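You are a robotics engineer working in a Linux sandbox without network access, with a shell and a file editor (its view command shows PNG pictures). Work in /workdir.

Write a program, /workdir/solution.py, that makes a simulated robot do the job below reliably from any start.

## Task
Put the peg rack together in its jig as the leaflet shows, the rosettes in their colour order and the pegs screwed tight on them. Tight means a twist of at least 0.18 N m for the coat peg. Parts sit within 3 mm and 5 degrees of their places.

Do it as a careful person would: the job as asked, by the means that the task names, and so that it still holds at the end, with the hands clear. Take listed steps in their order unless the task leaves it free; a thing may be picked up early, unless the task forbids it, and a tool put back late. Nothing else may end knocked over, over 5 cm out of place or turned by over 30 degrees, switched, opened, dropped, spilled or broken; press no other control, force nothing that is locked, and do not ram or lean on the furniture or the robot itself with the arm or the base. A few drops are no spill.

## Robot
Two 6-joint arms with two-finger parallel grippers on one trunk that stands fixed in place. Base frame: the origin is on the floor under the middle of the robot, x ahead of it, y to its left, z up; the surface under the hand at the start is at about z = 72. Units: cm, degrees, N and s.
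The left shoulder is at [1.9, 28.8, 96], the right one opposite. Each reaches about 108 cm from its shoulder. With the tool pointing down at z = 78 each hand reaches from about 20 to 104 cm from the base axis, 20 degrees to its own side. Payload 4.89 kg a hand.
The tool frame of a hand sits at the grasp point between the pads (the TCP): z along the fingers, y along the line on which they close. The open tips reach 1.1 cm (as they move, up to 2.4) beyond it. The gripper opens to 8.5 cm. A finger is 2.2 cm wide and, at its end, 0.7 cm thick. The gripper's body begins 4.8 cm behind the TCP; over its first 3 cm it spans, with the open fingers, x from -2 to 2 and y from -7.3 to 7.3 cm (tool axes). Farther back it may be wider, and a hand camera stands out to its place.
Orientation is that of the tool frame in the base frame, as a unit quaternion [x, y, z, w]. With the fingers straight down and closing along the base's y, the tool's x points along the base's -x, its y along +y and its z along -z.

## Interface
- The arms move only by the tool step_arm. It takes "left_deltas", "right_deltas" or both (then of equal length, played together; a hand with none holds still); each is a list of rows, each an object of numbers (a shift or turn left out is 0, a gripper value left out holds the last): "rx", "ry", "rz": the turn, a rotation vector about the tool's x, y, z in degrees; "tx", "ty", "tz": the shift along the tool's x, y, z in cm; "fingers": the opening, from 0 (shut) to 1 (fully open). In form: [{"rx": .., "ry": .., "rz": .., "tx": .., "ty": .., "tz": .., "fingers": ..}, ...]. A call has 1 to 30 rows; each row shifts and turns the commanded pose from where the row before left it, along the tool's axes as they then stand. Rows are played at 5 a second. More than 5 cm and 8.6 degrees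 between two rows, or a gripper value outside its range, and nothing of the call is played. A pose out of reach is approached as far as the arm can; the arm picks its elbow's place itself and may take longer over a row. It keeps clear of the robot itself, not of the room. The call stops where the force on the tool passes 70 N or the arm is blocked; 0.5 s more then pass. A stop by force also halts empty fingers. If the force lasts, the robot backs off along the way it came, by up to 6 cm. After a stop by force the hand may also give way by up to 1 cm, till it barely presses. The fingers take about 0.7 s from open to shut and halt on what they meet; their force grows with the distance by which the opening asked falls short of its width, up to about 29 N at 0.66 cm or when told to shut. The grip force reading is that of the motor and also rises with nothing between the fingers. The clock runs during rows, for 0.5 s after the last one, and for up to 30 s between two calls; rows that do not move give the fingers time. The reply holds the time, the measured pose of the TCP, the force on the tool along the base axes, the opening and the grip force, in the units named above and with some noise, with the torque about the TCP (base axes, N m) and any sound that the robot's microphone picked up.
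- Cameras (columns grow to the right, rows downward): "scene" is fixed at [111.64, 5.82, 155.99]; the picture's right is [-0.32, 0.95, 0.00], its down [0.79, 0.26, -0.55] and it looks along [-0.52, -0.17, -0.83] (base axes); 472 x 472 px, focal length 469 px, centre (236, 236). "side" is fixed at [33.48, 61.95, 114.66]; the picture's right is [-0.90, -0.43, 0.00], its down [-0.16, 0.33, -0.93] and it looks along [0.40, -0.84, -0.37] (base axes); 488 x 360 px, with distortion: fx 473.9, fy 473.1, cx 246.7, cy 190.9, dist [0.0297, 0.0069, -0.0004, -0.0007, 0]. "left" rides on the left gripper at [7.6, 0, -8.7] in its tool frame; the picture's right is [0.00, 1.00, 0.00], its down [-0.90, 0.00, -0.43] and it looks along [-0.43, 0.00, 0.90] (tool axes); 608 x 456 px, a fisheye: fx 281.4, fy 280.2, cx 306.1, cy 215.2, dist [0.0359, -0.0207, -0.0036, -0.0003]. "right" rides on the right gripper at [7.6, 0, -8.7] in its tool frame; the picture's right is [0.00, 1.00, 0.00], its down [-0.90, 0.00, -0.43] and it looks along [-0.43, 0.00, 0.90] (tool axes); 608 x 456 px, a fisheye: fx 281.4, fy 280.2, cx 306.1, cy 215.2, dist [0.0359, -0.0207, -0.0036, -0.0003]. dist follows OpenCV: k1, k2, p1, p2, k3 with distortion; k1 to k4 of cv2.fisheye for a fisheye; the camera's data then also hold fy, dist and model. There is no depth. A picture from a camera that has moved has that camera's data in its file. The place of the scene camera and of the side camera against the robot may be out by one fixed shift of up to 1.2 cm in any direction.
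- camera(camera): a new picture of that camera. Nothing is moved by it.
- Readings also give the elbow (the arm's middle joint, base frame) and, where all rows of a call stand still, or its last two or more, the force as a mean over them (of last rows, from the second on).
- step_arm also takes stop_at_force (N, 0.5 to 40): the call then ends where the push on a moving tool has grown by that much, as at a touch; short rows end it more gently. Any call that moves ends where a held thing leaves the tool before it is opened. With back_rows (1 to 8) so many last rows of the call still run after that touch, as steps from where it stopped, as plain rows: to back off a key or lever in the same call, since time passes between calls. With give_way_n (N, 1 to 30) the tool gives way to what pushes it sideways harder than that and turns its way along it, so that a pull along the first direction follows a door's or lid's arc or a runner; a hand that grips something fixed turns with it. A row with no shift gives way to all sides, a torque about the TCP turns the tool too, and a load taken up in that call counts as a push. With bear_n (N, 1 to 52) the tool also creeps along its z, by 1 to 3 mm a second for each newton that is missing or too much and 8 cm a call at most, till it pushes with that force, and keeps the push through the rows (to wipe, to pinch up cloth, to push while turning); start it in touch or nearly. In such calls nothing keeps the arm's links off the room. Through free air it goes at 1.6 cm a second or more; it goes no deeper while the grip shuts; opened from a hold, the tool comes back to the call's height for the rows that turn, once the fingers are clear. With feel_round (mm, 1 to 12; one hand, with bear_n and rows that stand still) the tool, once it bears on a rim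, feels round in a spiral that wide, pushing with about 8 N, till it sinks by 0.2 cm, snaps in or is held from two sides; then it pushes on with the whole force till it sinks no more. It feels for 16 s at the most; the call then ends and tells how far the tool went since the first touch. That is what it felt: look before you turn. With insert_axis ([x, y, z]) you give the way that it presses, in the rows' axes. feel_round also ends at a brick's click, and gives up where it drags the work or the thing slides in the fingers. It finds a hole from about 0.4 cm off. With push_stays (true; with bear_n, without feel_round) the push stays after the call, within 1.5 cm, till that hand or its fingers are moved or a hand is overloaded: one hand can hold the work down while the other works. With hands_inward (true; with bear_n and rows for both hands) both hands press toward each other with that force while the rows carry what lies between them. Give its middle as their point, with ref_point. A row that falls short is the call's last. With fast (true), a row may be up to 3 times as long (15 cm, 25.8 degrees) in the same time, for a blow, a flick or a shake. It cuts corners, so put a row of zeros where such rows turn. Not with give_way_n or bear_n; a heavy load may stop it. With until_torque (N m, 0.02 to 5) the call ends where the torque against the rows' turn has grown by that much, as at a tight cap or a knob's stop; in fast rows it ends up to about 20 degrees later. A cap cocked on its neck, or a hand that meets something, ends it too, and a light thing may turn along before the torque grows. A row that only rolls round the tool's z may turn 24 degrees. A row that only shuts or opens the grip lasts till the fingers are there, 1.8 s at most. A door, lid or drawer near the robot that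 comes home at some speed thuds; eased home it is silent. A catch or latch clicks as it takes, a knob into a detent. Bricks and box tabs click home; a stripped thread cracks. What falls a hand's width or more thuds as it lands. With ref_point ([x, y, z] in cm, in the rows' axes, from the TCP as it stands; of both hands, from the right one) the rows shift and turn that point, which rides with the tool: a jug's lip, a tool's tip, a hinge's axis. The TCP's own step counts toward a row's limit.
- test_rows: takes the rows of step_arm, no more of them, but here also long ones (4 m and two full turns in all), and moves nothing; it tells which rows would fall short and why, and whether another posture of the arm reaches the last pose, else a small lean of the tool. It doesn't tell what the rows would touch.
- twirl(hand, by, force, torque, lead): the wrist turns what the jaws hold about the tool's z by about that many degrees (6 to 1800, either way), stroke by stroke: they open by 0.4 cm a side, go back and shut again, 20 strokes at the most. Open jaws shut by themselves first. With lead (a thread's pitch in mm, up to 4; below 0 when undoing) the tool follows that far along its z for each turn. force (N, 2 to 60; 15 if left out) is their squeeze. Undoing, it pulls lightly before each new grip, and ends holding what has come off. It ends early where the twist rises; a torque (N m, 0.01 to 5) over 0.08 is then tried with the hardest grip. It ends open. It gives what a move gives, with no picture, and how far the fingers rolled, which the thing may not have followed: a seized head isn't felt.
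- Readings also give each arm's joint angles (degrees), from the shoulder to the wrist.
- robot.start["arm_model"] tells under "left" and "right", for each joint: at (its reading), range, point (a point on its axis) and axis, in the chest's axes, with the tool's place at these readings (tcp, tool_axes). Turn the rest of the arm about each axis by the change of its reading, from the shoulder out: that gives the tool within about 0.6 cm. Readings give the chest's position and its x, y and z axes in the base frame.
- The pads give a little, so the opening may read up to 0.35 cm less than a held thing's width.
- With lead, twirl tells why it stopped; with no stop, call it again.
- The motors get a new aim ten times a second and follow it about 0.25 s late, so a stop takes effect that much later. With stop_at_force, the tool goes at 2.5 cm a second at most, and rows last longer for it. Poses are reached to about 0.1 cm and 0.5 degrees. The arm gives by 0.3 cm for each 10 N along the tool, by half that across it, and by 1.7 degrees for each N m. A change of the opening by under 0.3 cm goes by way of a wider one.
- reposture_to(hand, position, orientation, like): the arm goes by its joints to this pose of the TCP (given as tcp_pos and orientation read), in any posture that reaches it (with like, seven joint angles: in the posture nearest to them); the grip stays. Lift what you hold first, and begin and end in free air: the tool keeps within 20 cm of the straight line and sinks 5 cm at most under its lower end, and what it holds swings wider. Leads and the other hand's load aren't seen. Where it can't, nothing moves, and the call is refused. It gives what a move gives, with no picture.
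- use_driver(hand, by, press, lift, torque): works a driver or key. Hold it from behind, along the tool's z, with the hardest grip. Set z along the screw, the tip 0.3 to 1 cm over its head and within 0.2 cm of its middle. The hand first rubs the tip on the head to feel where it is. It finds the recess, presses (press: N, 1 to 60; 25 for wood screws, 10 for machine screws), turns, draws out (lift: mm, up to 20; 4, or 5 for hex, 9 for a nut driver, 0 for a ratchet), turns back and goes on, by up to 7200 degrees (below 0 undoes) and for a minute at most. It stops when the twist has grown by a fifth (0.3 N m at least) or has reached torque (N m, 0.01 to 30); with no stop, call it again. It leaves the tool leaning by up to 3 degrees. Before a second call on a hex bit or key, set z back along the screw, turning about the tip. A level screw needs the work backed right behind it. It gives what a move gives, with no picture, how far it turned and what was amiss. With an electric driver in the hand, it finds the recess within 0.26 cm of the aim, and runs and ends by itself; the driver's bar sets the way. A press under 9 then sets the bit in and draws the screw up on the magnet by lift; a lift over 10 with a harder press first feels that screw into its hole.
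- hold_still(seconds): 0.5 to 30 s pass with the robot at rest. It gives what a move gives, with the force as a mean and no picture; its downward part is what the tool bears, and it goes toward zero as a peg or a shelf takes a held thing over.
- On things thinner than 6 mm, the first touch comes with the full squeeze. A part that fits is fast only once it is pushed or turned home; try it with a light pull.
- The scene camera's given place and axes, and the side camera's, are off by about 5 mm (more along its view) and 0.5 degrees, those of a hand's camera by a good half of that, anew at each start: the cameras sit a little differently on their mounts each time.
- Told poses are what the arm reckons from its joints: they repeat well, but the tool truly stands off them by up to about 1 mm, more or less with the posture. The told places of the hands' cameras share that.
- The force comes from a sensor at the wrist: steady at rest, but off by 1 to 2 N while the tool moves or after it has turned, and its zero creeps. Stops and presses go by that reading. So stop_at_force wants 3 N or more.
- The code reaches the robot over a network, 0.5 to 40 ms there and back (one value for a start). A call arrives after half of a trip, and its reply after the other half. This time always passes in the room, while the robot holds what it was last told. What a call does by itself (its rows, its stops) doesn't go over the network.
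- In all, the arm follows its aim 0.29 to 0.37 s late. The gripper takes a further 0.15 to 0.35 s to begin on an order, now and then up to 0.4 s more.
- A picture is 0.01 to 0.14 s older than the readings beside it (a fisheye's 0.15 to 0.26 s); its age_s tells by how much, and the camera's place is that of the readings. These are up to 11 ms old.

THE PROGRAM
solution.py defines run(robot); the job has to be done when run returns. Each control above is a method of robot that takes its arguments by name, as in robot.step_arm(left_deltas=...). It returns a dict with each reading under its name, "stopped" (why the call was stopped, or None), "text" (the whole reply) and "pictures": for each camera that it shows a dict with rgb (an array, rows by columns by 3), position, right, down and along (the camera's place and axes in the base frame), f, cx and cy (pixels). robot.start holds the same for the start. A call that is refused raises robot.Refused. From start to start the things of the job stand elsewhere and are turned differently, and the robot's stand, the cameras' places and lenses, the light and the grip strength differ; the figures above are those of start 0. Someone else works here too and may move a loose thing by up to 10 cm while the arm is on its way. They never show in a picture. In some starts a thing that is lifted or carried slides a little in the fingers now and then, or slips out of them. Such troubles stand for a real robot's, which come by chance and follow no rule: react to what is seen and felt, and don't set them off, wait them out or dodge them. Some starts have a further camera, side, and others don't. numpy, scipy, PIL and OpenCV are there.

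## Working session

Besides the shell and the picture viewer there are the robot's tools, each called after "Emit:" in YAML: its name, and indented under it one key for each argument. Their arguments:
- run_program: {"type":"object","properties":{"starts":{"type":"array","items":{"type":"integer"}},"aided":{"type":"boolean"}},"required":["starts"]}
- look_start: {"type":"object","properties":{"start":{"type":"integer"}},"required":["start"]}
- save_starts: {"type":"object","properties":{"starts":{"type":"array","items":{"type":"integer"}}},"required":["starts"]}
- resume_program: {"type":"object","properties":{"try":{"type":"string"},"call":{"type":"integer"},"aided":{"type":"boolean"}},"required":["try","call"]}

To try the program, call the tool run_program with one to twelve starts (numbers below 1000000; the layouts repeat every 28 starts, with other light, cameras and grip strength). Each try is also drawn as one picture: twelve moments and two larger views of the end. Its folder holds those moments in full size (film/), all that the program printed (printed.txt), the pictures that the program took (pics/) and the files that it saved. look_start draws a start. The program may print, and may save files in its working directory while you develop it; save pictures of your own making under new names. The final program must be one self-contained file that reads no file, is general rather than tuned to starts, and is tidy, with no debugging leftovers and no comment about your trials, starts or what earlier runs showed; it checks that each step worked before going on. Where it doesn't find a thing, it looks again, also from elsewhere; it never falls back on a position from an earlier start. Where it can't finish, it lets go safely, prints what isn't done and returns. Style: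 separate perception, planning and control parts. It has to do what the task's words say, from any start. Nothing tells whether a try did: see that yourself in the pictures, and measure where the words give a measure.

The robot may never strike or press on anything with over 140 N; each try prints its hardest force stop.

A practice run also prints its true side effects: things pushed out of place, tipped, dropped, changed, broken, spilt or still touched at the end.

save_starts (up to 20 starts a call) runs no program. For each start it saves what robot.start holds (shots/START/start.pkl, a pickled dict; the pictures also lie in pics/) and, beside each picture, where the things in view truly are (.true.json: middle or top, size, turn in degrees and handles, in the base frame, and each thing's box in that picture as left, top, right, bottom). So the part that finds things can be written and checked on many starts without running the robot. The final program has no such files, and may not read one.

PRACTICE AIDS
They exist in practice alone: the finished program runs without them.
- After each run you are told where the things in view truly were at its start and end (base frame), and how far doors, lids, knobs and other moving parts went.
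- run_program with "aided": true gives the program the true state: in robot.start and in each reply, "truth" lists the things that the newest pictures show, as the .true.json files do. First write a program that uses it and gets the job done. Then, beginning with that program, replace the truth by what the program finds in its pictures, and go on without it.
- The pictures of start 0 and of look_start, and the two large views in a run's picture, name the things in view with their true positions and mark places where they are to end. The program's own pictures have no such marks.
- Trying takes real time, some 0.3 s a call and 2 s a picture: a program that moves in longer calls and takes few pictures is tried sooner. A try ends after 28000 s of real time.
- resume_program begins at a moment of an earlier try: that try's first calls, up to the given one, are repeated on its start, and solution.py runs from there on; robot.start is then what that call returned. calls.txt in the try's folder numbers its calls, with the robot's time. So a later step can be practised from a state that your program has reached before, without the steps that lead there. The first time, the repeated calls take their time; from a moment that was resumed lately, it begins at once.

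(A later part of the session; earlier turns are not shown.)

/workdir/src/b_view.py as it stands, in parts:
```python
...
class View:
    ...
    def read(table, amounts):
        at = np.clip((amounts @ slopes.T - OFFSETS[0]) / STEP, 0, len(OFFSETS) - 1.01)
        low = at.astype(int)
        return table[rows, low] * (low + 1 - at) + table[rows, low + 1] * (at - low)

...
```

```bash
cd /workdir && cat > st.py <<'E'
import re,sys,glob,numpy as np,collections
np.set_printoptions(precision=2,suppress=True,linewidth=200)
vec=lambda s:np.array(s.split(),float)
S=collections.defaultdict(list)
for f in sorted(glob.glob(f'runs/{sys.argv[1]}*/notes.txt')):
    L=open(f).read().split('\n'); r=f.split('/')[1].split('t')[-1]
    for l,nx in zip(L,L[1:]):
        m=re.match(r'\[(\d+) .*?\] (held|relook|placed) (?:\w+ (?=ros))?(\w+) ([\d.]+|None) \[(.*?)\](?: \| true-believed \[(.*?)\] tilt (\d+))?',l)
        if m and not (m[2]=='held' and '] held' in nx):
            d=vec(m[5]); tb=vec(m[6]) if m[6] else np.zeros(3); sup=float(m[4].replace('None','0'))
            S[m[2],m[3]].append(sup)
            if np.abs(d[:3]).max()>.27 or np.abs(d[3:]).max()>3 or np.abs(tb).max()>.27: print(r,m[1],m[2],m[3],sup,d,'tb',tb,m[7])
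        m=re.match(r'\[(\d+) .*?\] (gone\?|find) (?:\w+ (?=ros))?(\w+) ([\d.]+)',l)
        if m: S[m[2],m[3]].append(float(m[4]))
        m=re.match(r'\[(\d+) .*?\] (seat \w+)',l)
        if m: S[m[2],''].append(0)
for k in sorted(S): print(*k,len(S[k]),np.percentile(S[k],[0,10,50,100]))
E
python3 st.py 012
```

```text
29 222 held peg 0.11 [ -0.61   0.01  -0.66  -0.06 -12.36  -0.01] tb [-0.18  0.01  3.4 ] 3
37 51 held rosette 0.48 [ 0.04  0.15 -0.28 -0.29 -0.81 -0.01] tb [-0.01  0.13  0.22] 1
41 272 relook peg 0.45 [-0.16  0.27  0.12  5.99  6.47  1.02] tb [ 0.22 -0.09 -0.2 ] 82
41 280 held peg 0.35 [-0.01  0.    0.2  -0.18 -3.46 -0.35] tb [-0.05  0.01 -0.05] 5
48 323 held bracket 0.28 [-0.    0.07  0.33 -0.03 -2.13  0.12] tb [ 0.11  0.12 -0.41] 1
find bracket 26 [0.27 0.34 0.42 0.48]
find peg 39 [0.34 0.39 0.45 0.63]
find rosette 58 [0.22 0.23 0.66 0.71]
find shelf 18 [0.02 0.03 0.04 0.39]
held bracket 25 [0.28 0.28 0.36 0.45]
held peg 40 [0.11 0.27 0.32 0.4 ]
held rosette 37 [0.34 0.38 0.43 0.5 ]
held shelf 8 [0.34 0.35 0.39 0.41]
placed bracket 24 [0.41 0.43 0.46 0.51]
placed rosette 32 [0.41 0.43 0.51 0.61]
placed shelf 6 [0.44 0.44 0.46 0.51]
relook bracket 24 [0.43 0.46 0.48 0.55]
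relook peg 40 [0.33 0.35 0.42 0.65]
relook rosette 37 [0.62 0.66 0.7  0.75]
relook shelf 8 [0.28 0.28 0.29 0.33]
seat borne  30 [0. 0. 0. 0.]
seat felt  16 [0. 0. 0. 0.]
seat touch  94 [0. 0. 0. 0.]
```

```bash
cd /workdir && ls && wc -l src/*.py && cat build.sh && cat src/a_model.py src/b_view.py
```

```text
base.py
build.sh
cam.py
dev.py
ed.py
lg.sh
lt.py
ov.py
pics
runs
shots
solution.py
src
st.py
start0
t_cal.py
t_cal2.py
t_col.py
t_f.py
t_l.py
t_lf.py
t_o.py
t_o2.py
t_p.py
t_v.py
t_x.py
tmp
tools.py
  262 src/a_model.py
  186 src/b_view.py
  326 src/c_find.py
  263 src/d_plan.py
  184 src/e_control.py
  418 src/f_job.py
   41 src/z_dev.py
 1680 total
#!/bin/bash
# build.sh dev|final
cd /workdir
if [ "$1" = final ]; then cat src/[a-y]_*.py | grep -v -e '^ *note(' -e '# DEV$' > solution.py; else cat src/[a-z]_*.py > solution.py; fi
python3 -c "import solution" && wc -l solution.py
"""Assembles the peg rack: rosettes, pegs, brackets and shelf, in the leaflet's order.

The file has five parts: geometry, perception, planning, control and the job itself.
Lengths are in cm, angles in degrees, and a pose is a 4 x 4 matrix in the base frame.
"""
import itertools
from dataclasses import dataclass, field
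from functools import cached_property, lru_cache

import cv2
import numpy as np
from scipy.ndimage import gaussian_filter1d, uniform_filter1d
from scipy.spatial.transform import Rotation


class Trouble(Exception):
    """A step did not work out; the message says how."""


# ======================================================================================
# Geometry: poses, and the shapes of the kit, the jig and the hand
# ======================================================================================

X, Y, Z = np.eye(3)


def shift(x=0.0, y=0.0, z=0.0):
    pose = np.eye(4)
    pose[:3, 3] = x, y, z
    return pose


def turn(axis, degrees=1.0):
    pose = np.eye(4)
    pose[:3, :3] = cv2.Rodrigues(np.asarray(axis, float) * np.radians(degrees))[0]
    return pose


def pose_of(position, axes):
    """The pose at this position whose x, y and z axes are given."""
    return shift(*position) @ turn(Rotation.from_matrix(np.transpose(axes)).as_rotvec(degrees=True))


def inverse(pose):
    return np.linalg.inv(pose)


def apply(pose, points):
    return np.asarray(points, float) @ pose[:3, :3].T + pose[:3, 3]


def attitude(pose):
    """The pose's turn without its shift."""
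    return shift(*-pose[:3, 3]) @ pose


def turn_vector(pose):
    return Rotation.from_matrix(pose[:3, :3]).as_rotvec(degrees=True)


def nudge(six):
    """The pose that a shift and a turn vector make."""
    return shift(*six[:3]) @ turn(six[3:])


def unit(vectors):
    return vectors / (np.linalg.norm(vectors, axis=-1, keepdims=True) + 1e-12)


def distance(a, b):
    return float(np.linalg.norm(a[:3, 3] - b[:3, 3]))


def angle_between(a, b):
    return float(np.degrees(np.arctan2(np.linalg.norm(np.cross(a, b)), np.dot(a, b))))


def swing(a, b):
    """The turn vector of the shortest turn from direction a to direction b."""
    return unit(np.cross(a, b)) * angle_between(a, b)


def tilt_of(pose):
    return angle_between(pose[:3, 2], Z)


def wrapped(degrees):
    return (degrees + 180.0) % 360.0 - 180.0


@dataclass
class Solid:
    """A box about the origin of `pose`, its upright edges rounded with radius `rounding`."""
    pose: np.ndarray
    half: np.ndarray
    rounding: float = 0.0

    def moved(self, pose):
        return Solid(pose @ self.pose, self.half, self.rounding)

    def local(self, points):
        return (points - self.pose[:3, 3]) @ self.pose[:3, :3]

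    def gap(self, points):
        """How far the points lie outside; below zero inside."""
        over = np.abs(self.local(points)) - self.half
        flat = over[..., :2] + self.rounding
        side = (np.linalg.norm(np.maximum(flat, 0), axis=-1) + np.minimum(flat.max(-1), 0)
                - self.rounding)
        top = over[..., 2]
        return (np.hypot(np.maximum(side, 0), np.maximum(top, 0))
                + np.minimum(np.maximum(side, top), 0))

    def hides(self, eye, points):
        """Whether the solid stands between the eye and each point."""
        start = self.local(eye)
        way = self.local(points) - start + 1e-9
        low, high = (-self.half - start) / way, (self.half - start) / way
        enters, leaves = np.minimum(low, high).max(-1), np.maximum(low, high).min(-1)
        short_of_point = (1 - enters) * np.linalg.norm(way, axis=-1)
        return (enters < leaves) & (leaves > 0) & (short_of_point > 0.3)

    def skin(self, spacing):
        """Points all over the surface."""
        ticks = [np.linspace(-h, h, int(np.ceil(2 * h / spacing)) + 1) for h in self.half]
        points = lattice(*ticks).reshape(-1, 3)
        points = points[(np.abs(points) > self.half - 1e-6).any(1)]
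        inner = self.half[:2] - self.rounding
        core = np.clip(points[:, :2], -inner, inner)
        rest = points[:, :2] - core
        points[:, :2] = core + unit(rest) * np.minimum(np.hypot(*rest.T), self.rounding)[:, None]
        return apply(self.pose, points)


def lattice(*ticks):
    return np.stack(np.meshgrid(*ticks, indexing="ij"), -1).astype(float)


def box(x0, x1, y0, y1, z0, z1):
    low, high = np.array([x0, y0, z0]), np.array([x1, y1, z1])
    return Solid(shift(*(low + high) / 2), np.abs(high - low) / 2)


def drum(radius, z0, z1, x=0.0, y=0.0):
    return Solid(shift(x, y, (z0 + z1) / 2), np.array([radius, radius, abs(z1 - z0) / 2]), radius)


def moved(solids, pose):
    return [solid.moved(pose) for solid in solids]


def turned(*profile):
    """The corners of a convex turned piece with these (height, radius) rings."""
    angles = np.linspace(0, 2 * np.pi, 32, endpoint=False)
    return np.array([(r * np.cos(a), r * np.sin(a), h) for h, r in profile for a in angles])


def corners(x0, x1, y0, y1, z0, z1):
    return lattice((x0, x1), (y0, y1), (z0, z1)).reshape(-1, 3)


def attitudes(axis, tilts, yaw_step):
    return [turn(Z, yaw) @ turn(axis, tilt) for tilt in tilts for yaw in range(0, 360, yaw_step)]


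@dataclass(eq=False)
class Shape:
    """A kind of thing, standing upright on its origin."""
    name: str
    pieces: list  # convex sets of corners, which make its outline
    solids: list  # its bulk
    core: list = ()  # balls (x, y, z, radius) inside it
    attitudes: list = ()  # the ways in which it may be found standing or lying
    width: float = 0.0  # between the fingers
    round: bool = False
    drop: float = 0.0  # from how high it may be let go

    @cached_property
    def height(self):
        return max(piece[:, 2].max() for piece in self.pieces)

    @cached_property
    def skin(self):
        return np.concatenate([solid.skin(0.8) for solid in self.solids])

    @property
    def opening(self):
        """How far the fingers open to go round it."""
        return self.width + 1.8

    def middle(self, pose):
        return apply(pose, (0, 0, self.height / 2))


PLY, TAB = 0.45, 1.4  # half the thickness of the plywood, and the depth of its tabs
SHELF_BOXES = [(-PLY, PLY, -19.5, 19.5, TAB, 8.4), (-PLY, PLY, 6.4, 12.4, 0, TAB),
               (-PLY, PLY, -12.4, -6.4, 0, TAB)]
BRACKET_TAB = (-1.3, 1.3, -PLY, PLY, 0, TAB)
BRACKET_FACE = ((-2.4, TAB), (2.4, TAB), (2.4, 7.2), (1.15, 7.2), (-2.4, 2.85))
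SHEET, SHEET_LEAN, SHEET_FOOT = (0, 0.3, -21, 21, 0, 29.7), 22, 0.73
SHEET_ROSETTES = np.array([(0, 8.05, 20.1), (0, 6.4, 19.7), (0, 4.2, 19.15), (0, 2.55, 18.7)])

ROSETTE = Shape(
    "rosette", [turned((0, 1.8), (0.8, 1.8))], [drum(1.8, 0, 0.8)],
    core=[(*point, 0.4) for point in turned((0.4, 1.25))[::4]],
    attitudes=[shift()] + attitudes(X, (20, 45, 80), 30), width=3.6, round=True, drop=0.5)
PEG = Shape(
    "peg", [turned((0, 0.9), (3.4, 0.82)), turned((3.4, 0.82), (4.1, 1.4), (5.2, 1.4), (5.6, 1.2))],
    [drum(0.9, 0, 3.7), drum(1.4, 3.7, 5.6)],
    core=[(0, 0, z, 0.85) for z in (0.85, 1.5, 2.2, 2.9, 3.6, 4.75)]
    + [(*point, 0.6) for point in turned((4.6, 0.8))[::4]],
    attitudes=[shift(), turn(X, 180)] + attitudes(X, (65, 83, 97, 115), 20), width=2.8, round=True)
BRACKET = Shape(
    "bracket", [corners(*BRACKET_TAB),
                np.array([(x, y, z) for x, z in BRACKET_FACE for y in (-PLY, PLY)])],
    [box(*BRACKET_TAB), box(-2.4, 2.4, -PLY, PLY, TAB, 3.8), box(-1.4, 2.4, -PLY, PLY, 3.8, 5.5),
     box(0.1, 2.4, -PLY, PLY, 5.5, 7.2)],
    core=[(x, 0, z, PLY) for z, xs in ((PLY, (-0.8, 0.8)), (2.4, (-1.9, -0.6, 0.7, 1.9)),
                                       (3.5, (-1.3, 0.3, 1.9)), (4.6, (-0.4, 0.8, 1.9)),
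                                       (5.7, (0.6, 1.9)), (6.7, (1.7,))) for x in xs],
    attitudes=attitudes(X, (0, 60, 90, -60, -90), 15), width=2 * PLY)
SHELF = Shape("shelf", [corners(*b) for b in SHELF_BOXES], [box(*b) for b in SHELF_BOXES],
              width=2 * PLY)
LEAFLET = Shape("leaflet", [corners(*SHEET)], [box(0, 3, -21.3, 21.3, -0.8, 30)])

# The rack's frame lies in the middle of the back's upper face: x toward the shelf, z up.
TABLE_GUESS = 72.0
TABLE_Z, PLATE_Z = -2.7, -1.8
BACK = (-6.0, 6.0, -20.0, 20.0)
PLATE = (-15.5, 11.5, -32.0, 32.0)
STUD_X, STUD_YS, STUD_TOP = -2.8, (13.5, 5.5, -5.5, -13.5), 1.8
BRACKET_X, BRACKET_YS = 1.25, (18.0, 0.0, -18.0)
SHELF_X = 4.2
BRACKET_GROOVE_X, SHELF_GROOVE_X = -12.0, 9.8
STAND_XS = (-11, -5, 1, 7)
JIG = ([box(-60, 60, -90, 90, TABLE_Z - 4, TABLE_Z), box(*PLATE, TABLE_Z, PLATE_Z),
        box(*BACK, PLATE_Z, 0), box(-3.8, 3.8, -21.3, 21.3, PLATE_Z, -0.6)]
       + [box(-7.3, 7.3, 14 * side, 20 * side, PLATE_Z, -0.6) for side in (1, -1)]
       + [box(x + 0.5 * side, x + 1.1 * side, -13, 13, PLATE_Z, -0.1)
          for x in (BRACKET_GROOVE_X, SHELF_GROOVE_X) for side in (1, -1)]
       + [drum(1.3, PLATE_Z, PLATE_Z + 1, x, 27) for x in STAND_XS])
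PINS = ([drum(0.3, 0, STUD_TOP, STUD_X, y) for y in STUD_YS]
        + [drum(0.25, PLATE_Z, PLATE_Z + 1.1, x, -27) for x in STAND_XS])

DOWN = turn(Y, 180)
FULL_OPENING = 8.5
HAND_CAMERA = (7.6, 0, -8.7)


def tip_reach(opening):
    """How far the fingertips reach beyond the TCP."""
    return float(np.interp(opening, (0, 3.6, 5.0, 7.0, 8.5), (2.38, 2.3, 2.1, 1.65, 1.1)))


def hand_solids(opening):
    """The hand in the tool frame, in order: two fingers, their links, body, camera and wrist."""
    pad, tip = opening / 2, tip_reach(opening)
    fingers = [box(-1.1, 1.1, s * pad, s * (pad + 0.8), tip - 3.9, tip) for s in (1, -1)]
    knuckles = [box(-2, 2, s * (pad + 0.1), s * (pad + 3.1), tip - 7, tip - 3.9) for s in (1, -1)]
    return fingers + knuckles + [box(-2, 2, -6.6, 6.6, -9, -4.8), drum(3.8, -14, -7.5),
                                 box(-5.5, -3, -2, 2, -12.5, -8.5), box(3, 9.8, -2.2, 2.2, -13, -8),
                                 drum(5, -29, -14)]


# ======================================================================================
# Perception: pictures, and fitting outlines to the edges in them
# ======================================================================================

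def sample(image, pixels):
    """The image's values at these pixels, given as (..., 2)."""
    flat = np.clip(pixels, -9, 9999).astype(np.float32).reshape(-1, 2)
    padded = np.resize(flat, (-(-len(flat) // 1024), 1024, 2))
    values = cv2.remap(image, padded, None, cv2.INTER_LINEAR, borderMode=cv2.BORDER_REPLICATE)
    values = values.reshape(-1, *image.shape[2:])[:len(flat)]
    return values.reshape(*pixels.shape[:-1], *image.shape[2:])


def ramp(values, zero, one):
    return np.clip((values - zero) / (one - zero), 0, 1)


def blur(image, width):
    return cv2.GaussianBlur(image, (0, 0), width)


class View:
    """A picture with its lens, its camera's pose, and the solids known to be in front of it."""

    def __init__(self, picture):
        self.lens = picture
        self.rgb = np.asarray(picture["rgb"], np.float32)
        self.pose = pose_of(picture["position"], [picture[k] for k in ("right", "down", "along")])
        self.blockers = []
        self.wood = np.zeros(3, np.float32)
        self._likeness = {}

    def project(self, points):
        x, y, z = np.moveaxis((points - self.pose[:3, 3]) @ self.pose[:3, :3], -1, 0)
        lens, aside = self.lens, np.hypot(x, y) + 1e-9
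        angle = np.minimum(np.arctan2(aside, z), 1.4)
        if lens.get("model") == "fisheye":
            radius = angle * np.polyval([*lens["dist"][::-1], 1], angle ** 2)
        else:
            k1, k2 = lens.get("dist", (0, 0))[:2]
            radius = np.tan(angle) * np.polyval([k2, k1, 1], np.minimum(np.tan(angle), 1) ** 2)
        return np.stack([lens["cx"] + lens["f"] * x * radius / aside,
                         lens["cy"] + lens.get("fy", lens["f"]) * y * radius / aside], -1)

    def shows(self, points, solids=()):
        """Whether each point is in the picture with nothing known in front of it."""
        eye, pixels = self.pose[:3, 3], self.project(points)
        seen = ((pixels > 4) & (pixels < np.array(self.rgb.shape[1::-1]) - 5)).all(-1)
        seen &= unit(points - eye) @ self.pose[:3, 2] > np.cos(1.03)
        for solid in (*self.blockers, *solids):
            seen[seen] = ~solid.hides(eye, points[seen])
        return seen

    @cached_property
    def tones(self):
        """Per pixel, as logarithms: brightness, redness and yellowness."""
        r, g, b = np.moveaxis(np.log(blur(self.rgb, 0.7) + 6), -1, 0)
        return np.dstack([(r + g) / 2, r - g, g - b - 1.05 * (r - g)])

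    @cached_property
    def edges(self):
        """Per pixel, the products xx, xy and yy of the gradients, about one on a clear edge."""
        r, g, b = np.moveaxis(blur(self.rgb, 0.8) + 30, -1, 0)
        levels = np.dstack([(r + g) / 2, np.log(r / g), np.log(g / b)])
        gx, gy = (cv2.Scharr(levels, -1, *order, scale=1 / 32) for order in ((1, 0), (0, 1)))
        for gradient in (gx, gy):
            gradient[..., 0] /= blur(levels[..., 0], 4)
        products = np.dstack([(gx * gx).sum(2), (gx * gy).sum(2), (gy * gy).sum(2)])
        strongest = blur(cv2.dilate(np.sqrt(products[..., 0] + products[..., 2]), np.ones((7, 7))), 1)
        return products / (strongest[..., None] + 0.015) ** 2

    def likeness(self, colour):
        """Per pixel, from 0 to 1, how well it has this colour, judged against the jig's wood."""
        if colour not in self._likeness:
            self._likeness[colour] = COLOURS[colour](*np.moveaxis(self.tones - self.wood, -1, 0))
        return self._likeness[colour]


COLOURS = {
    "wood": lambda light, red, yellow: ramp(yellow + red + 0.11 * light, -0.14, -0.07),
    "dark": lambda light, red, yellow: ramp(yellow + red + 0.11 * light, -0.07, -0.14),
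    "paper": lambda light, red, yellow: ramp(light, -1.0, -0.5) * ramp(yellow + red, 0, -0.08),
    "peg": lambda light, red, yellow: (ramp(yellow + 0.33 * red + 0.04 * light, 0.025, 0.06)
                                       * ramp(yellow - 0.2 * red, 0.2, 0.12) * ramp(red, 0.5, 0.4)),
    "ply": lambda light, red, yellow: (ramp(yellow + 0.04 * light, 0.03, 0.07)
                                       * ramp(yellow - 0.7 * red, 0.3, 0.22)),
    "yellow": lambda light, red, yellow: ramp(yellow, 0.2, 0.35) * ramp(red, -0.3, -0.15),
    "red": lambda light, red, yellow: ramp(red, 0.2, 0.4) * ramp(yellow, -0.2, -0.4),
    "green": lambda light, red, yellow: ramp(red, -0.2, -0.35) * ramp(yellow, 0.25, 0.45),
    "blue": lambda light, red, yellow: ramp(yellow + red, -0.25, -0.4) * ramp(red, -0.1, -0.2),
}

STEP = 0.5
OFFSETS = np.arange(-48, 48 + STEP, STEP)  # pixels across an outline at which edges are sought


def along_loop(loop, spacing):
    """Evenly spaced points round a closed line, and its direction at each."""
    steps = np.roll(loop, -1, 0) - loop
    lengths = np.linalg.norm(steps, axis=1)
    ends = np.cumsum(lengths)
    marks = np.arange(spacing / 2, ends[-1], spacing)
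    side = np.searchsorted(ends, marks)
    tangents = unit(steps[side])
    return loop[side] + tangents * (marks - ends[side] + lengths[side])[:, None], tangents


def rim(rectangle, z, spacing):
    x0, x1, y0, y1 = rectangle
    return along_loop(np.array([(x0, y0, z), (x1, y0, z), (x1, y1, z), (x0, y1, z)]), spacing)


def outline(shape, pose, eye):
    """Points on the shape's outline as the eye sees it, anticlockwise, and its direction at each."""
    ahead = unit(pose[:3, 3] - eye)
    across = turn(swing(-Z, ahead))[:3, :2]

    def flatten(points):
        return (points - eye) @ across / ((points - eye) @ ahead)[:, None]

    pieces = [apply(pose, piece) for piece in shape.pieces]
    loops = [p[cv2.convexHull(np.float32(1000 * flatten(p)), returnPoints=False)[:, 0]]
             for p in pieces]
    spacing = sum(np.linalg.norm(loop - np.roll(loop, 1, 0), axis=1).sum() for loop in loops) / 120
    found = []
    for loop in loops:
        points, tangents = along_loop(loop, spacing)
        beside = flatten(points + 0.06 * unit(np.cross(points - eye, tangents)))
        free = np.ones(len(points), bool)
        for other in (flatten(other) for other in loops if other is not loop):
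            side, toward = np.roll(other, -1, 0) - other, beside[:, None] - other
            free &= (side[:, 0] * toward[..., 1] < side[:, 1] * toward[..., 0]).any(1)
        found.append(np.hstack([points, tangents])[free])
    return np.hsplit(np.concatenate(found), 2)


def probe(view, points, tangents, colour, motions):
    """Looks across an outline for the edge of something of this colour.

    Returns how many pixels each of the small motions shifts each point outward, and per point
    and offset the support for such an edge.
    """
    pixels = view.project(points)
    tx, ty = unit(view.project(points + 0.02 * tangents) - pixels).T
    outward = np.stack([-ty, tx], -1)
    slopes = [((view.project(apply(m, points)) - pixels) * outward).sum(1) for m in motions]
    track = pixels[:, None] + OFFSETS[:, None] * outward[:, None]
    xx, xy, yy = sample(view.edges, track).T
    crossing = np.abs(xx * ty * ty - 2 * xy * tx * ty + yy * tx * tx)
    strength = np.maximum(np.sqrt(crossing) - np.sqrt(np.abs(xx + yy - crossing)), 0).T
    like = uniform_filter1d(sample(view.likeness(colour), track), 5)
    inside, outside = np.roll(like, 5, 1), np.roll(like, -5, 1)
    return np.stack(slopes, 1), strength * (0.15 + 0.85 * inside) * (1 - 0.4 * outside)


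def best_match(slopes, support, weight):
    """The likeliest amounts of the motions, in standard deviations, and each point's support."""
    rows, count = np.arange(len(support)), slopes.shape[1]

    def read(table, amounts):
        at = np.clip((amounts @ slopes.T - OFFSETS[0]) / STEP, 0, len(OFFSETS) - 1.01)
        low = at.astype(int)
        return table[rows, low] * (low + 1 - at) + table[rows, low + 1] * (at - low)

    def best(table, amounts, keep):
        merit = weight * read(table, amounts).sum(1) - 0.5 * (amounts ** 2).sum(1)
        return amounts[np.argsort(-merit)[:keep]]

    def widened(width, order=0):
        gain = np.hypot(1, width) / STEP ** order
        return gain * gaussian_filter1d(support, width / STEP, order=order, mode="constant")

    width = np.clip(np.median(np.linalg.norm(slopes, axis=1)) / 4, 1, 4)
    amounts = best(widened(width), np.random.default_rng(0).normal(size=(1000, count)), 10)
    amounts = np.vstack([amounts, np.zeros(count)])
    for width in np.geomspace(width, 0.7, 4):
        level, pull = widened(width), widened(width, 1)
        for _ in range(4):
            grip = weight * read(level, amounts) / (width ** 2 + 0.5)
            stiffness = (slopes.T * grip[:, None]) @ slopes + np.eye(count)
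            force = weight * read(pull, amounts) @ slopes - amounts
            amounts = amounts + np.linalg.solve(stiffness, force[..., None])[..., 0]
    amounts = best(support, amounts, 1)
    return amounts[0], read(support, amounts)[0]
```

```bash
cd /workdir && cat src/c_find.py
```

```text
def fit_outline(shape, colour, pose, views, solids, spread, frame=None):
    """Moves the shape onto its edges; returns its pose and how well the pictures support it.

    `spread` holds the likely shifts and turns along the axes of `frame`, which by default are
    the base's axes through the shape's middle. The support is None where too little is in view.
    """
    frame = shift(*shape.middle(pose)) if frame is None else frame
    freedoms = np.diag(spread)[np.nonzero(spread)]
    for steps in (freedoms, freedoms / 3):
        motions = [frame @ nudge(step / 100) @ inverse(frame) for step in steps]
        probes = []
        for view in views:
            points, tangents = outline(shape, pose, view.pose[:3, 3])
            seen = view.shows(points, solids)
            if seen.sum() >= 25:
                probes.append(probe(view, points[seen], tangents[seen], colour, motions))
        if not probes:
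            return pose, None
        slopes, support = map(np.vstack, zip(*probes))
        amounts, found = best_match(100 * slopes, support, 1.0)
        pose = frame @ nudge(amounts @ steps) @ inverse(frame) @ pose
    return pose, float(found.sum() / (len(found) + 10 * len(probes)))


# ======================================================================================
# Perception: the jig, the parts and the leaflet
# ======================================================================================

CLEARLY_SEEN = 0.3  # the least support at which a part counts as found


@dataclass(eq=False)
class Part:
    shape: Shape
    colour: str
    pose: np.ndarray = None  # None while its place is unknown
    fitted: bool = False
    last_seen: np.ndarray = None

    def __str__(self):
        return f"{self.colour} rosette" if self.shape is ROSETTE else self.shape.name

    @property
    def middle(self):
        return self.shape.middle(self.pose)

    def lose(self):
        self.last_seen, self.pose, self.fitted = self.middle, None, False


@lru_cache
def jig_heights():
    """A map of the jig's heights round the rack, in steps of a millimetre."""
    flat = lattice(np.arange(800), np.arange(800)) / 10 - 40
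    return np.max([np.where((np.abs(flat - solid.pose[:2, 3]) < solid.half[:2]).all(-1),
                            solid.pose[2, 3] + solid.half[2], TABLE_Z) for solid in JIG], 0)


@dataclass
class Bench:
    """What is known about the things on the table."""
    rack: np.ndarray
    parts: list = field(default_factory=list)

    def things(self, but=()):
        """The solids of all the parts whose places are known."""
        return [solid for part in self.parts if part.pose is not None and part not in but
                for solid in moved(part.shape.solids, part.pose)]

    def solids(self, but=()):
        return moved(JIG + PINS, self.rack) + self.things(but)

    def loose(self):
        return [part for part in self.parts if not part.fitted and part.shape is not LEAFLET]

    def ground(self, points):
        """The height of the table, jig or back under each point."""
        flat = apply(inverse(self.rack), points)[..., :2]
        index = np.clip(np.rint((flat + 40) * 10).astype(int), 0, 799)
        return jig_heights()[index[..., 0], index[..., 1]] + self.rack[2, 3]

    def wood_tone(self, view):
        """How the jig's plate looks where it is well lit, or None if too little of it shows."""
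        spots = apply(self.rack, lattice(np.arange(-14.5, 11), np.arange(-31, 32), [PLATE_Z]))
        spots = spots[view.shows(spots, self.solids())]
        if len(spots) < 30:
            return None
        tones = sample(view.tones, view.project(spots))
        return np.median(tones[tones[:, 0] >= np.median(tones[:, 0])], 0)


def find_jig(views):
    """The rack's rough pose: a bright plate with the dark back on it, on a dark table."""
    def covered(rectangle, cells, margin=0.0):
        low, high = np.reshape(rectangle, (2, 2)).T
        return ((cells[..., :2] > low - margin) & (cells[..., :2] < high + margin)).all(-1)

    cells = lattice(np.arange(-18.25, 10, 0.5), np.arange(-36.25, 36.5, 0.5), [0])[:, :, 0]
    pattern = np.float32(covered(PLATE, cells) & ~covered(BACK, cells))
    area = lattice(np.arange(-60, 60, 0.5), np.arange(-80, 80, 0.5), [PLATE_Z / 2])[:, :, 0]
    matches = []
    for yaw in range(-60, 61, 3):
        frame = shift(70, 0, TABLE_GUESS - TABLE_Z) @ turn(Z, yaw)
        points = apply(frame, area)
        seen = np.array([view.shows(points) for view in views])
        light = np.array([sample(view.rgb[..., 0] - view.rgb[..., 2] / 2, view.project(points))
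                          for view in views])
        plan = np.float32(np.sqrt(np.abs((light * seen).sum(0) / (seen.sum(0) + 0.01))))
        _, score, _, (column, row) = cv2.minMaxLoc(
            cv2.matchTemplate(plan, pattern, cv2.TM_CCOEFF_NORMED))
        matches.append((score, frame @ shift(*(area[row, column] - cells[0, 0])[:2])))
    score, rack = max(matches, key=lambda match: match[0])
    note("jig", score, rack[:3, 3], turn_vector(rack))
    return rack if score > 0.45 else None


def fit_jig(views, bench, camera_spread, rack_spread):
    """Fits the edges of the back and the plate in one camera's views, which it corrects.

    Returns the correction of the camera on its mount, the rack's pose, and the edges' support.
    """
    mount, solids = shift(), bench.solids()
    faces = [[bench.rack, BACK, 0.0, "dark"], [bench.rack, PLATE, PLATE_Z, "wood"]]
    play = (0.08, 0.08, 0, 0, 0, 0.15)  # of the back in the jig
    for scale in (1.0, 0.4, 0.25):
        spread = scale * np.array([camera_spread, rack_spread, play])
        steps = np.diag(spread.ravel())[spread.ravel() > 0].reshape(-1, 3, 6)
        probes = []
        for view, (loose, (pose, rectangle, z, colour)) in itertools.product(views, enumerate(faces)):
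            points, tangents = rim(rectangle, z, 0.8)
            points, tangents = apply(pose, points), tangents @ pose[:3, :3].T
            seen = view.shows(points, solids) & (np.linalg.norm(points - view.pose[:3, 3], axis=1) < 45)
            if seen.any():
                motions = [view.pose @ inverse(view.pose @ nudge(camera)) @ pose
                           @ nudge(rack + loose * slack) @ inverse(pose)
                           for camera, rack, slack in steps / 100]
                slopes, support = probe(view, points[seen], tangents[seen], colour, motions)
                glare = np.tile(0.3 * np.eye(2)[loose], (len(slopes), 1))  # bright sides look wider
                probes.append((np.hstack([100 * slopes, glare]), support))
        if not probes:
            return mount, bench.rack, 0.0
        amounts, found = best_match(*map(np.vstack, zip(*probes)), 1.0)
        camera, rack, slack = np.tensordot(amounts[:-2], steps, 1)
        mount = mount @ nudge(camera)
        for view in views:
            view.pose = view.pose @ nudge(camera)
        for loose, face in enumerate(faces):
            face[0] = face[0] @ nudge(rack + loose * slack)
    return mount, faces[0][0], float(found.mean())


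CELL = 0.5
ROOM = lattice(np.arange(-23, 31, CELL), np.arange(-56, 52, CELL), np.arange(TABLE_Z + 0.3, 8, CELL))


def coloured_cells(colour, views, bench, area):
    """Per cell of the room over the table, how well the views agree that it has this colour."""
    within = area.gap(apply(bench.rack, ROOM)) < 0
    points = apply(bench.rack, ROOM[within])
    like = np.array([sample(view.likeness(colour), view.project(points)) for view in views])
    likely = np.flatnonzero(like.sum(0) > 1.2)
    solids = bench.solids()
    seen = np.array([view.shows(points[likely], solids) for view in views])
    hits = (seen * like[:, likely]).sum(0)
    cells = np.zeros(within.shape, np.float32)
    cells.flat[np.flatnonzero(within)[likely]] = (ramp(hits, 1.0, 1.6) * hits
                                                  / (3 * seen.sum(0) - 2 * hits + 0.3))
    return cells


def likely_poses(shape, cells, bench):
    """Resting poses in which the shape fills coloured cells and little else, the best first."""
    def filling(points):
        index = np.rint((apply(inverse(bench.rack), points) - ROOM[0, 0, 0]) / CELL).astype(int)
        return cells[tuple(np.moveaxis(np.clip(index, 0, np.array(cells.shape) - 1), -1, 0))].mean(1)

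    spots = apply(bench.rack, ROOM[:, :, 0][cv2.dilate(cells.max(2), None) > 0.4]) * (1, 1, 0)
    centres, radii = np.array(shape.core)[:, :3], np.array(shape.core)[:, 3]
    guesses = []
    for rank, posture in enumerate(shape.attitudes if len(spots) else ()):
        pose = attitude(bench.rack) @ posture @ shift(*-centres.mean(0))
        inner = apply(pose, centres)
        outer = np.concatenate([inner + (radii[:, None] + 1.0) * way for way in (X, Y, -X, -Y)])
        outer = outer[np.min([s.moved(pose).gap(outer) for s in shape.solids], 0) > 0.6][::2]
        rest = spots + Z * (bench.ground(spots[:, None] + inner) + radii - inner[:, 2]).max(1)[:, None]
        rest = np.vstack([rest, rest + Z])  # on the jig itself, or on top of another part
        merit = filling(rest[:, None] + inner) - 0.7 * filling(rest[:, None] + outer)
        merit[:len(spots)] += 0.2 if tilt_of(posture) < 1 else 0.08
        guesses += [(merit[i], rank, shift(*rest[i]) @ pose) for i in np.flatnonzero(merit > 0.25)]
    kept = []
    for _, rank, pose in sorted(guesses, key=lambda guess: -guess[0])[:3000]:
        near = [r for r, p in kept if np.linalg.norm(shape.middle(p) - shape.middle(pose)) < 2.5]
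        if len(near) < 3 and rank not in near and len(kept) < 30:
            kept.append((rank, pose))
    return [pose for _, pose in kept]


def upright(pose):
    return shift(*pose[:3, 3]) @ turn(swing(pose[:3, 2], Z)) @ attitude(pose)


def refit(part, pose, views, bench, doubt=0.35):
    """Fits a resting part near this pose. One that stands can only slide on what it stands on."""
    solids = bench.solids(but=[part])
    if tilt_of(pose) > 0.01:
        return fit_outline(part.shape, part.colour, pose, views, solids, (doubt, doubt, 0.1, 3, 3, 8))
    if part.shape is SHELF:
        spread = (0.02, doubt, 0, 0, 0, 0)
    else:
        spread = (doubt, doubt, 0, 0, 0, 0 if part.shape.round else 3)
    return fit_outline(part.shape, part.colour, pose, views, solids, spread, pose)


def is_gone(part, view, bench):
    """Whether the view plainly shows the part's last place, and no such part in it."""
    if np.linalg.norm(view.pose[:3, 3] - part.middle) > 36:
        return False
    points, _ = outline(part.shape, part.pose, view.pose[:3, 3])
    if view.shows(points, bench.solids(but=[part])).mean() < 0.6:
        return False
    support = refit(part, part.pose, [view], bench, 0.15)[1]
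    note("gone?", part, support, apply(inverse(bench.rack), part.middle), quiet=support is None or support > 0.22)
    return support is not None and support < 0.13


def settle(part, guess, views, bench):
    """Fits a part freely near a guess; where it may as well stand upright, it is taken to."""
    shape = part.shape
    views = sorted(views, key=lambda view: distance(view.pose, guess))[:6]
    pose, support = fit_outline(shape, part.colour, guess, views, bench.solids(but=[part]),
                                (0.35, 0.35, 0.3, 7, 7, 7))
    if support is None:
        return pose, 0.0
    if shape is ROSETTE and tilt_of(pose) > 90:
        pose = pose @ shift(z=shape.height) @ turn(X, 180)
    height = pose[2, 3] - bench.ground(pose[:3, 3])
    if tilt_of(pose) < 15 and abs(height) < 0.5:
        standing, as_standing = refit(part, shift(z=-height) @ upright(pose), views, bench, 0.25)
        if (as_standing or 0) > 0.88 * support:
            return standing, max(as_standing, support) + 0.02
    return pose, support


def fit_held(part, tool, views, bench):
    """The pose of a part between the pads, where it can slide and swing, and its support."""
    best, pads = (part.pose, 0.0), tool @ shift(z=1.2)
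    for slide, swings in ((0.08, 0.8), (0.4, 5), (0.9, 18)):
        spread = (slide, 0.04, slide, 0.5, swings / (3 if part.shape is SHELF else 1), 0.4)
        pose, support = fit_outline(part.shape, part.colour, part.pose, views,
                                    bench.solids(but=[part]), spread, pads)
        note("held", part, support, six(inverse(pads) @ pose @ inverse(part.pose) @ pads), quiet=(support or 0) <= 1.08 * best[1])
        if (support or 0) > 1.08 * best[1]:
            best = (pose, support)
    return best


def find_parts(missing, views, bench, area):
    """Gives the missing parts, all of one kind, the poses at which the views show such parts."""
    kind = missing[0]
    guesses = likely_poses(kind.shape, coloured_cells(kind.colour, views, bench, area), bench)
    fits = [settle(kind, guess, views, bench) for guess in guesses]
    waiting = list(missing)
    for pose, support in sorted(fits, key=lambda fit: -fit[1]):
        core = apply(pose, np.array(kind.shape.core)[:, :3])
        free = min(solid.gap(core).min() for solid in moved(JIG, bench.rack) + bench.things()) > 0
        note("find", kind, support, apply(inverse(bench.rack), kind.shape.middle(pose)), tilt_of(pose), quiet=not free or support < 0.22)
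        if waiting and free and support > CLEARLY_SEEN:
            waiting.pop().pose = pose


def find_shelf(shelf, views, bench):
    """Gives the shelf its pose, if the views show it standing somewhere along its groove."""
    fits = [refit(shelf, bench.rack @ shift(SHELF_GROOVE_X, y, PLATE_Z), views, bench)
            for y in (0, -1, 1)]
    pose, support = max(fits, key=lambda fit: fit[1] or 0)
    note("find shelf", support, six(inverse(bench.rack) @ pose))
    if (support or 0) > CLEARLY_SEEN:
        shelf.pose = pose


def find_leaflet(views, bench):
    """The pose of the white sheet that leans behind the jig, or None."""
    def border(margin):
        across = np.linspace(SHEET[2] + 2, SHEET[3] - 2, 9)
        return ([(0, y, margin) for y in across]
                + [(0, y, z) for y in (SHEET[2] + margin, SHEET[3] - margin) for z in range(2, 20, 3)])

    places = apply(bench.rack, lattice(range(12, 30), range(-22, 26), [TABLE_Z + SHEET_FOOT]))
    places = places.reshape(-1, 3)
    solids = [s for part in bench.parts if part.shape is SHELF and part.pose is not None
              for s in moved(SHELF.solids, part.pose)]
    guesses = []
    for yaw in range(-20, 21, 5):
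        pose = attitude(bench.rack) @ turn(Z, yaw) @ turn(Y, SHEET_LEAN)
        points = places[:, None, None] + apply(pose, [border(1.0), border(-1.0)])
        seen = np.array([view.shows(points, solids) for view in views])
        white = np.array([sample(view.likeness("paper"), view.project(points)) for view in views])
        inside, outside = ((seen * white).sum((0, 3)) / (seen.sum((0, 3)) + 5)).T
        best = np.argmax(inside - outside)
        guesses.append(((inside - outside)[best], shift(*places[best]) @ pose))
    pose = max(guesses, key=lambda guess: guess[0])[1]
    pose, support = fit_outline(LEAFLET, "paper", pose, views, bench.solids(), (0.7, 0.7, 0, 0, 0, 3))
    note("leaflet", support, six(inverse(bench.rack) @ pose))
    return pose if (support or 0) > CLEARLY_SEEN else None


HUES = {"red": 8, "yellow": 75, "green": 138, "blue": -125}


def read_colour_order(view, leaflet):
    """The rosettes' colours in the leaflet's second step, from left to right, or None."""
    shifts = lattice([0], np.arange(-1, 1.01, 0.1), np.arange(-1, 1.01, 0.1)).reshape(-1, 1, 1, 3)
    spot = lattice([0], (-0.2, 0, 0.2), (-0.1, 0.1)).reshape(-1, 3)
    points = apply(leaflet, shifts + SHEET_ROSETTES[:, None] + spot)
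    paper = sample(view.tones, view.project(apply(leaflet, SHEET_ROSETTES - 3.5 * Z))).mean(0)
    _, red, yellow = (sample(view.tones, view.project(points)).mean(2) - paper).T
    tint = red + 1j * (yellow + 1.05 * red)
    match = {colour: np.abs(tint) * ramp(np.abs(wrapped(np.angle(tint, deg=True) - hue)), 35, 15)
             for colour, hue in HUES.items()}
    ranked = sorted((np.min([match[colour][i] for i, colour in enumerate(order)], 0).max(), order)
                    for order in itertools.permutations(HUES))
    (second, _), (first, order) = ranked[-2:]
    note("order", float(first), float(second), order)
    return order if first > max(0.1, 1.5 * second) else None
```

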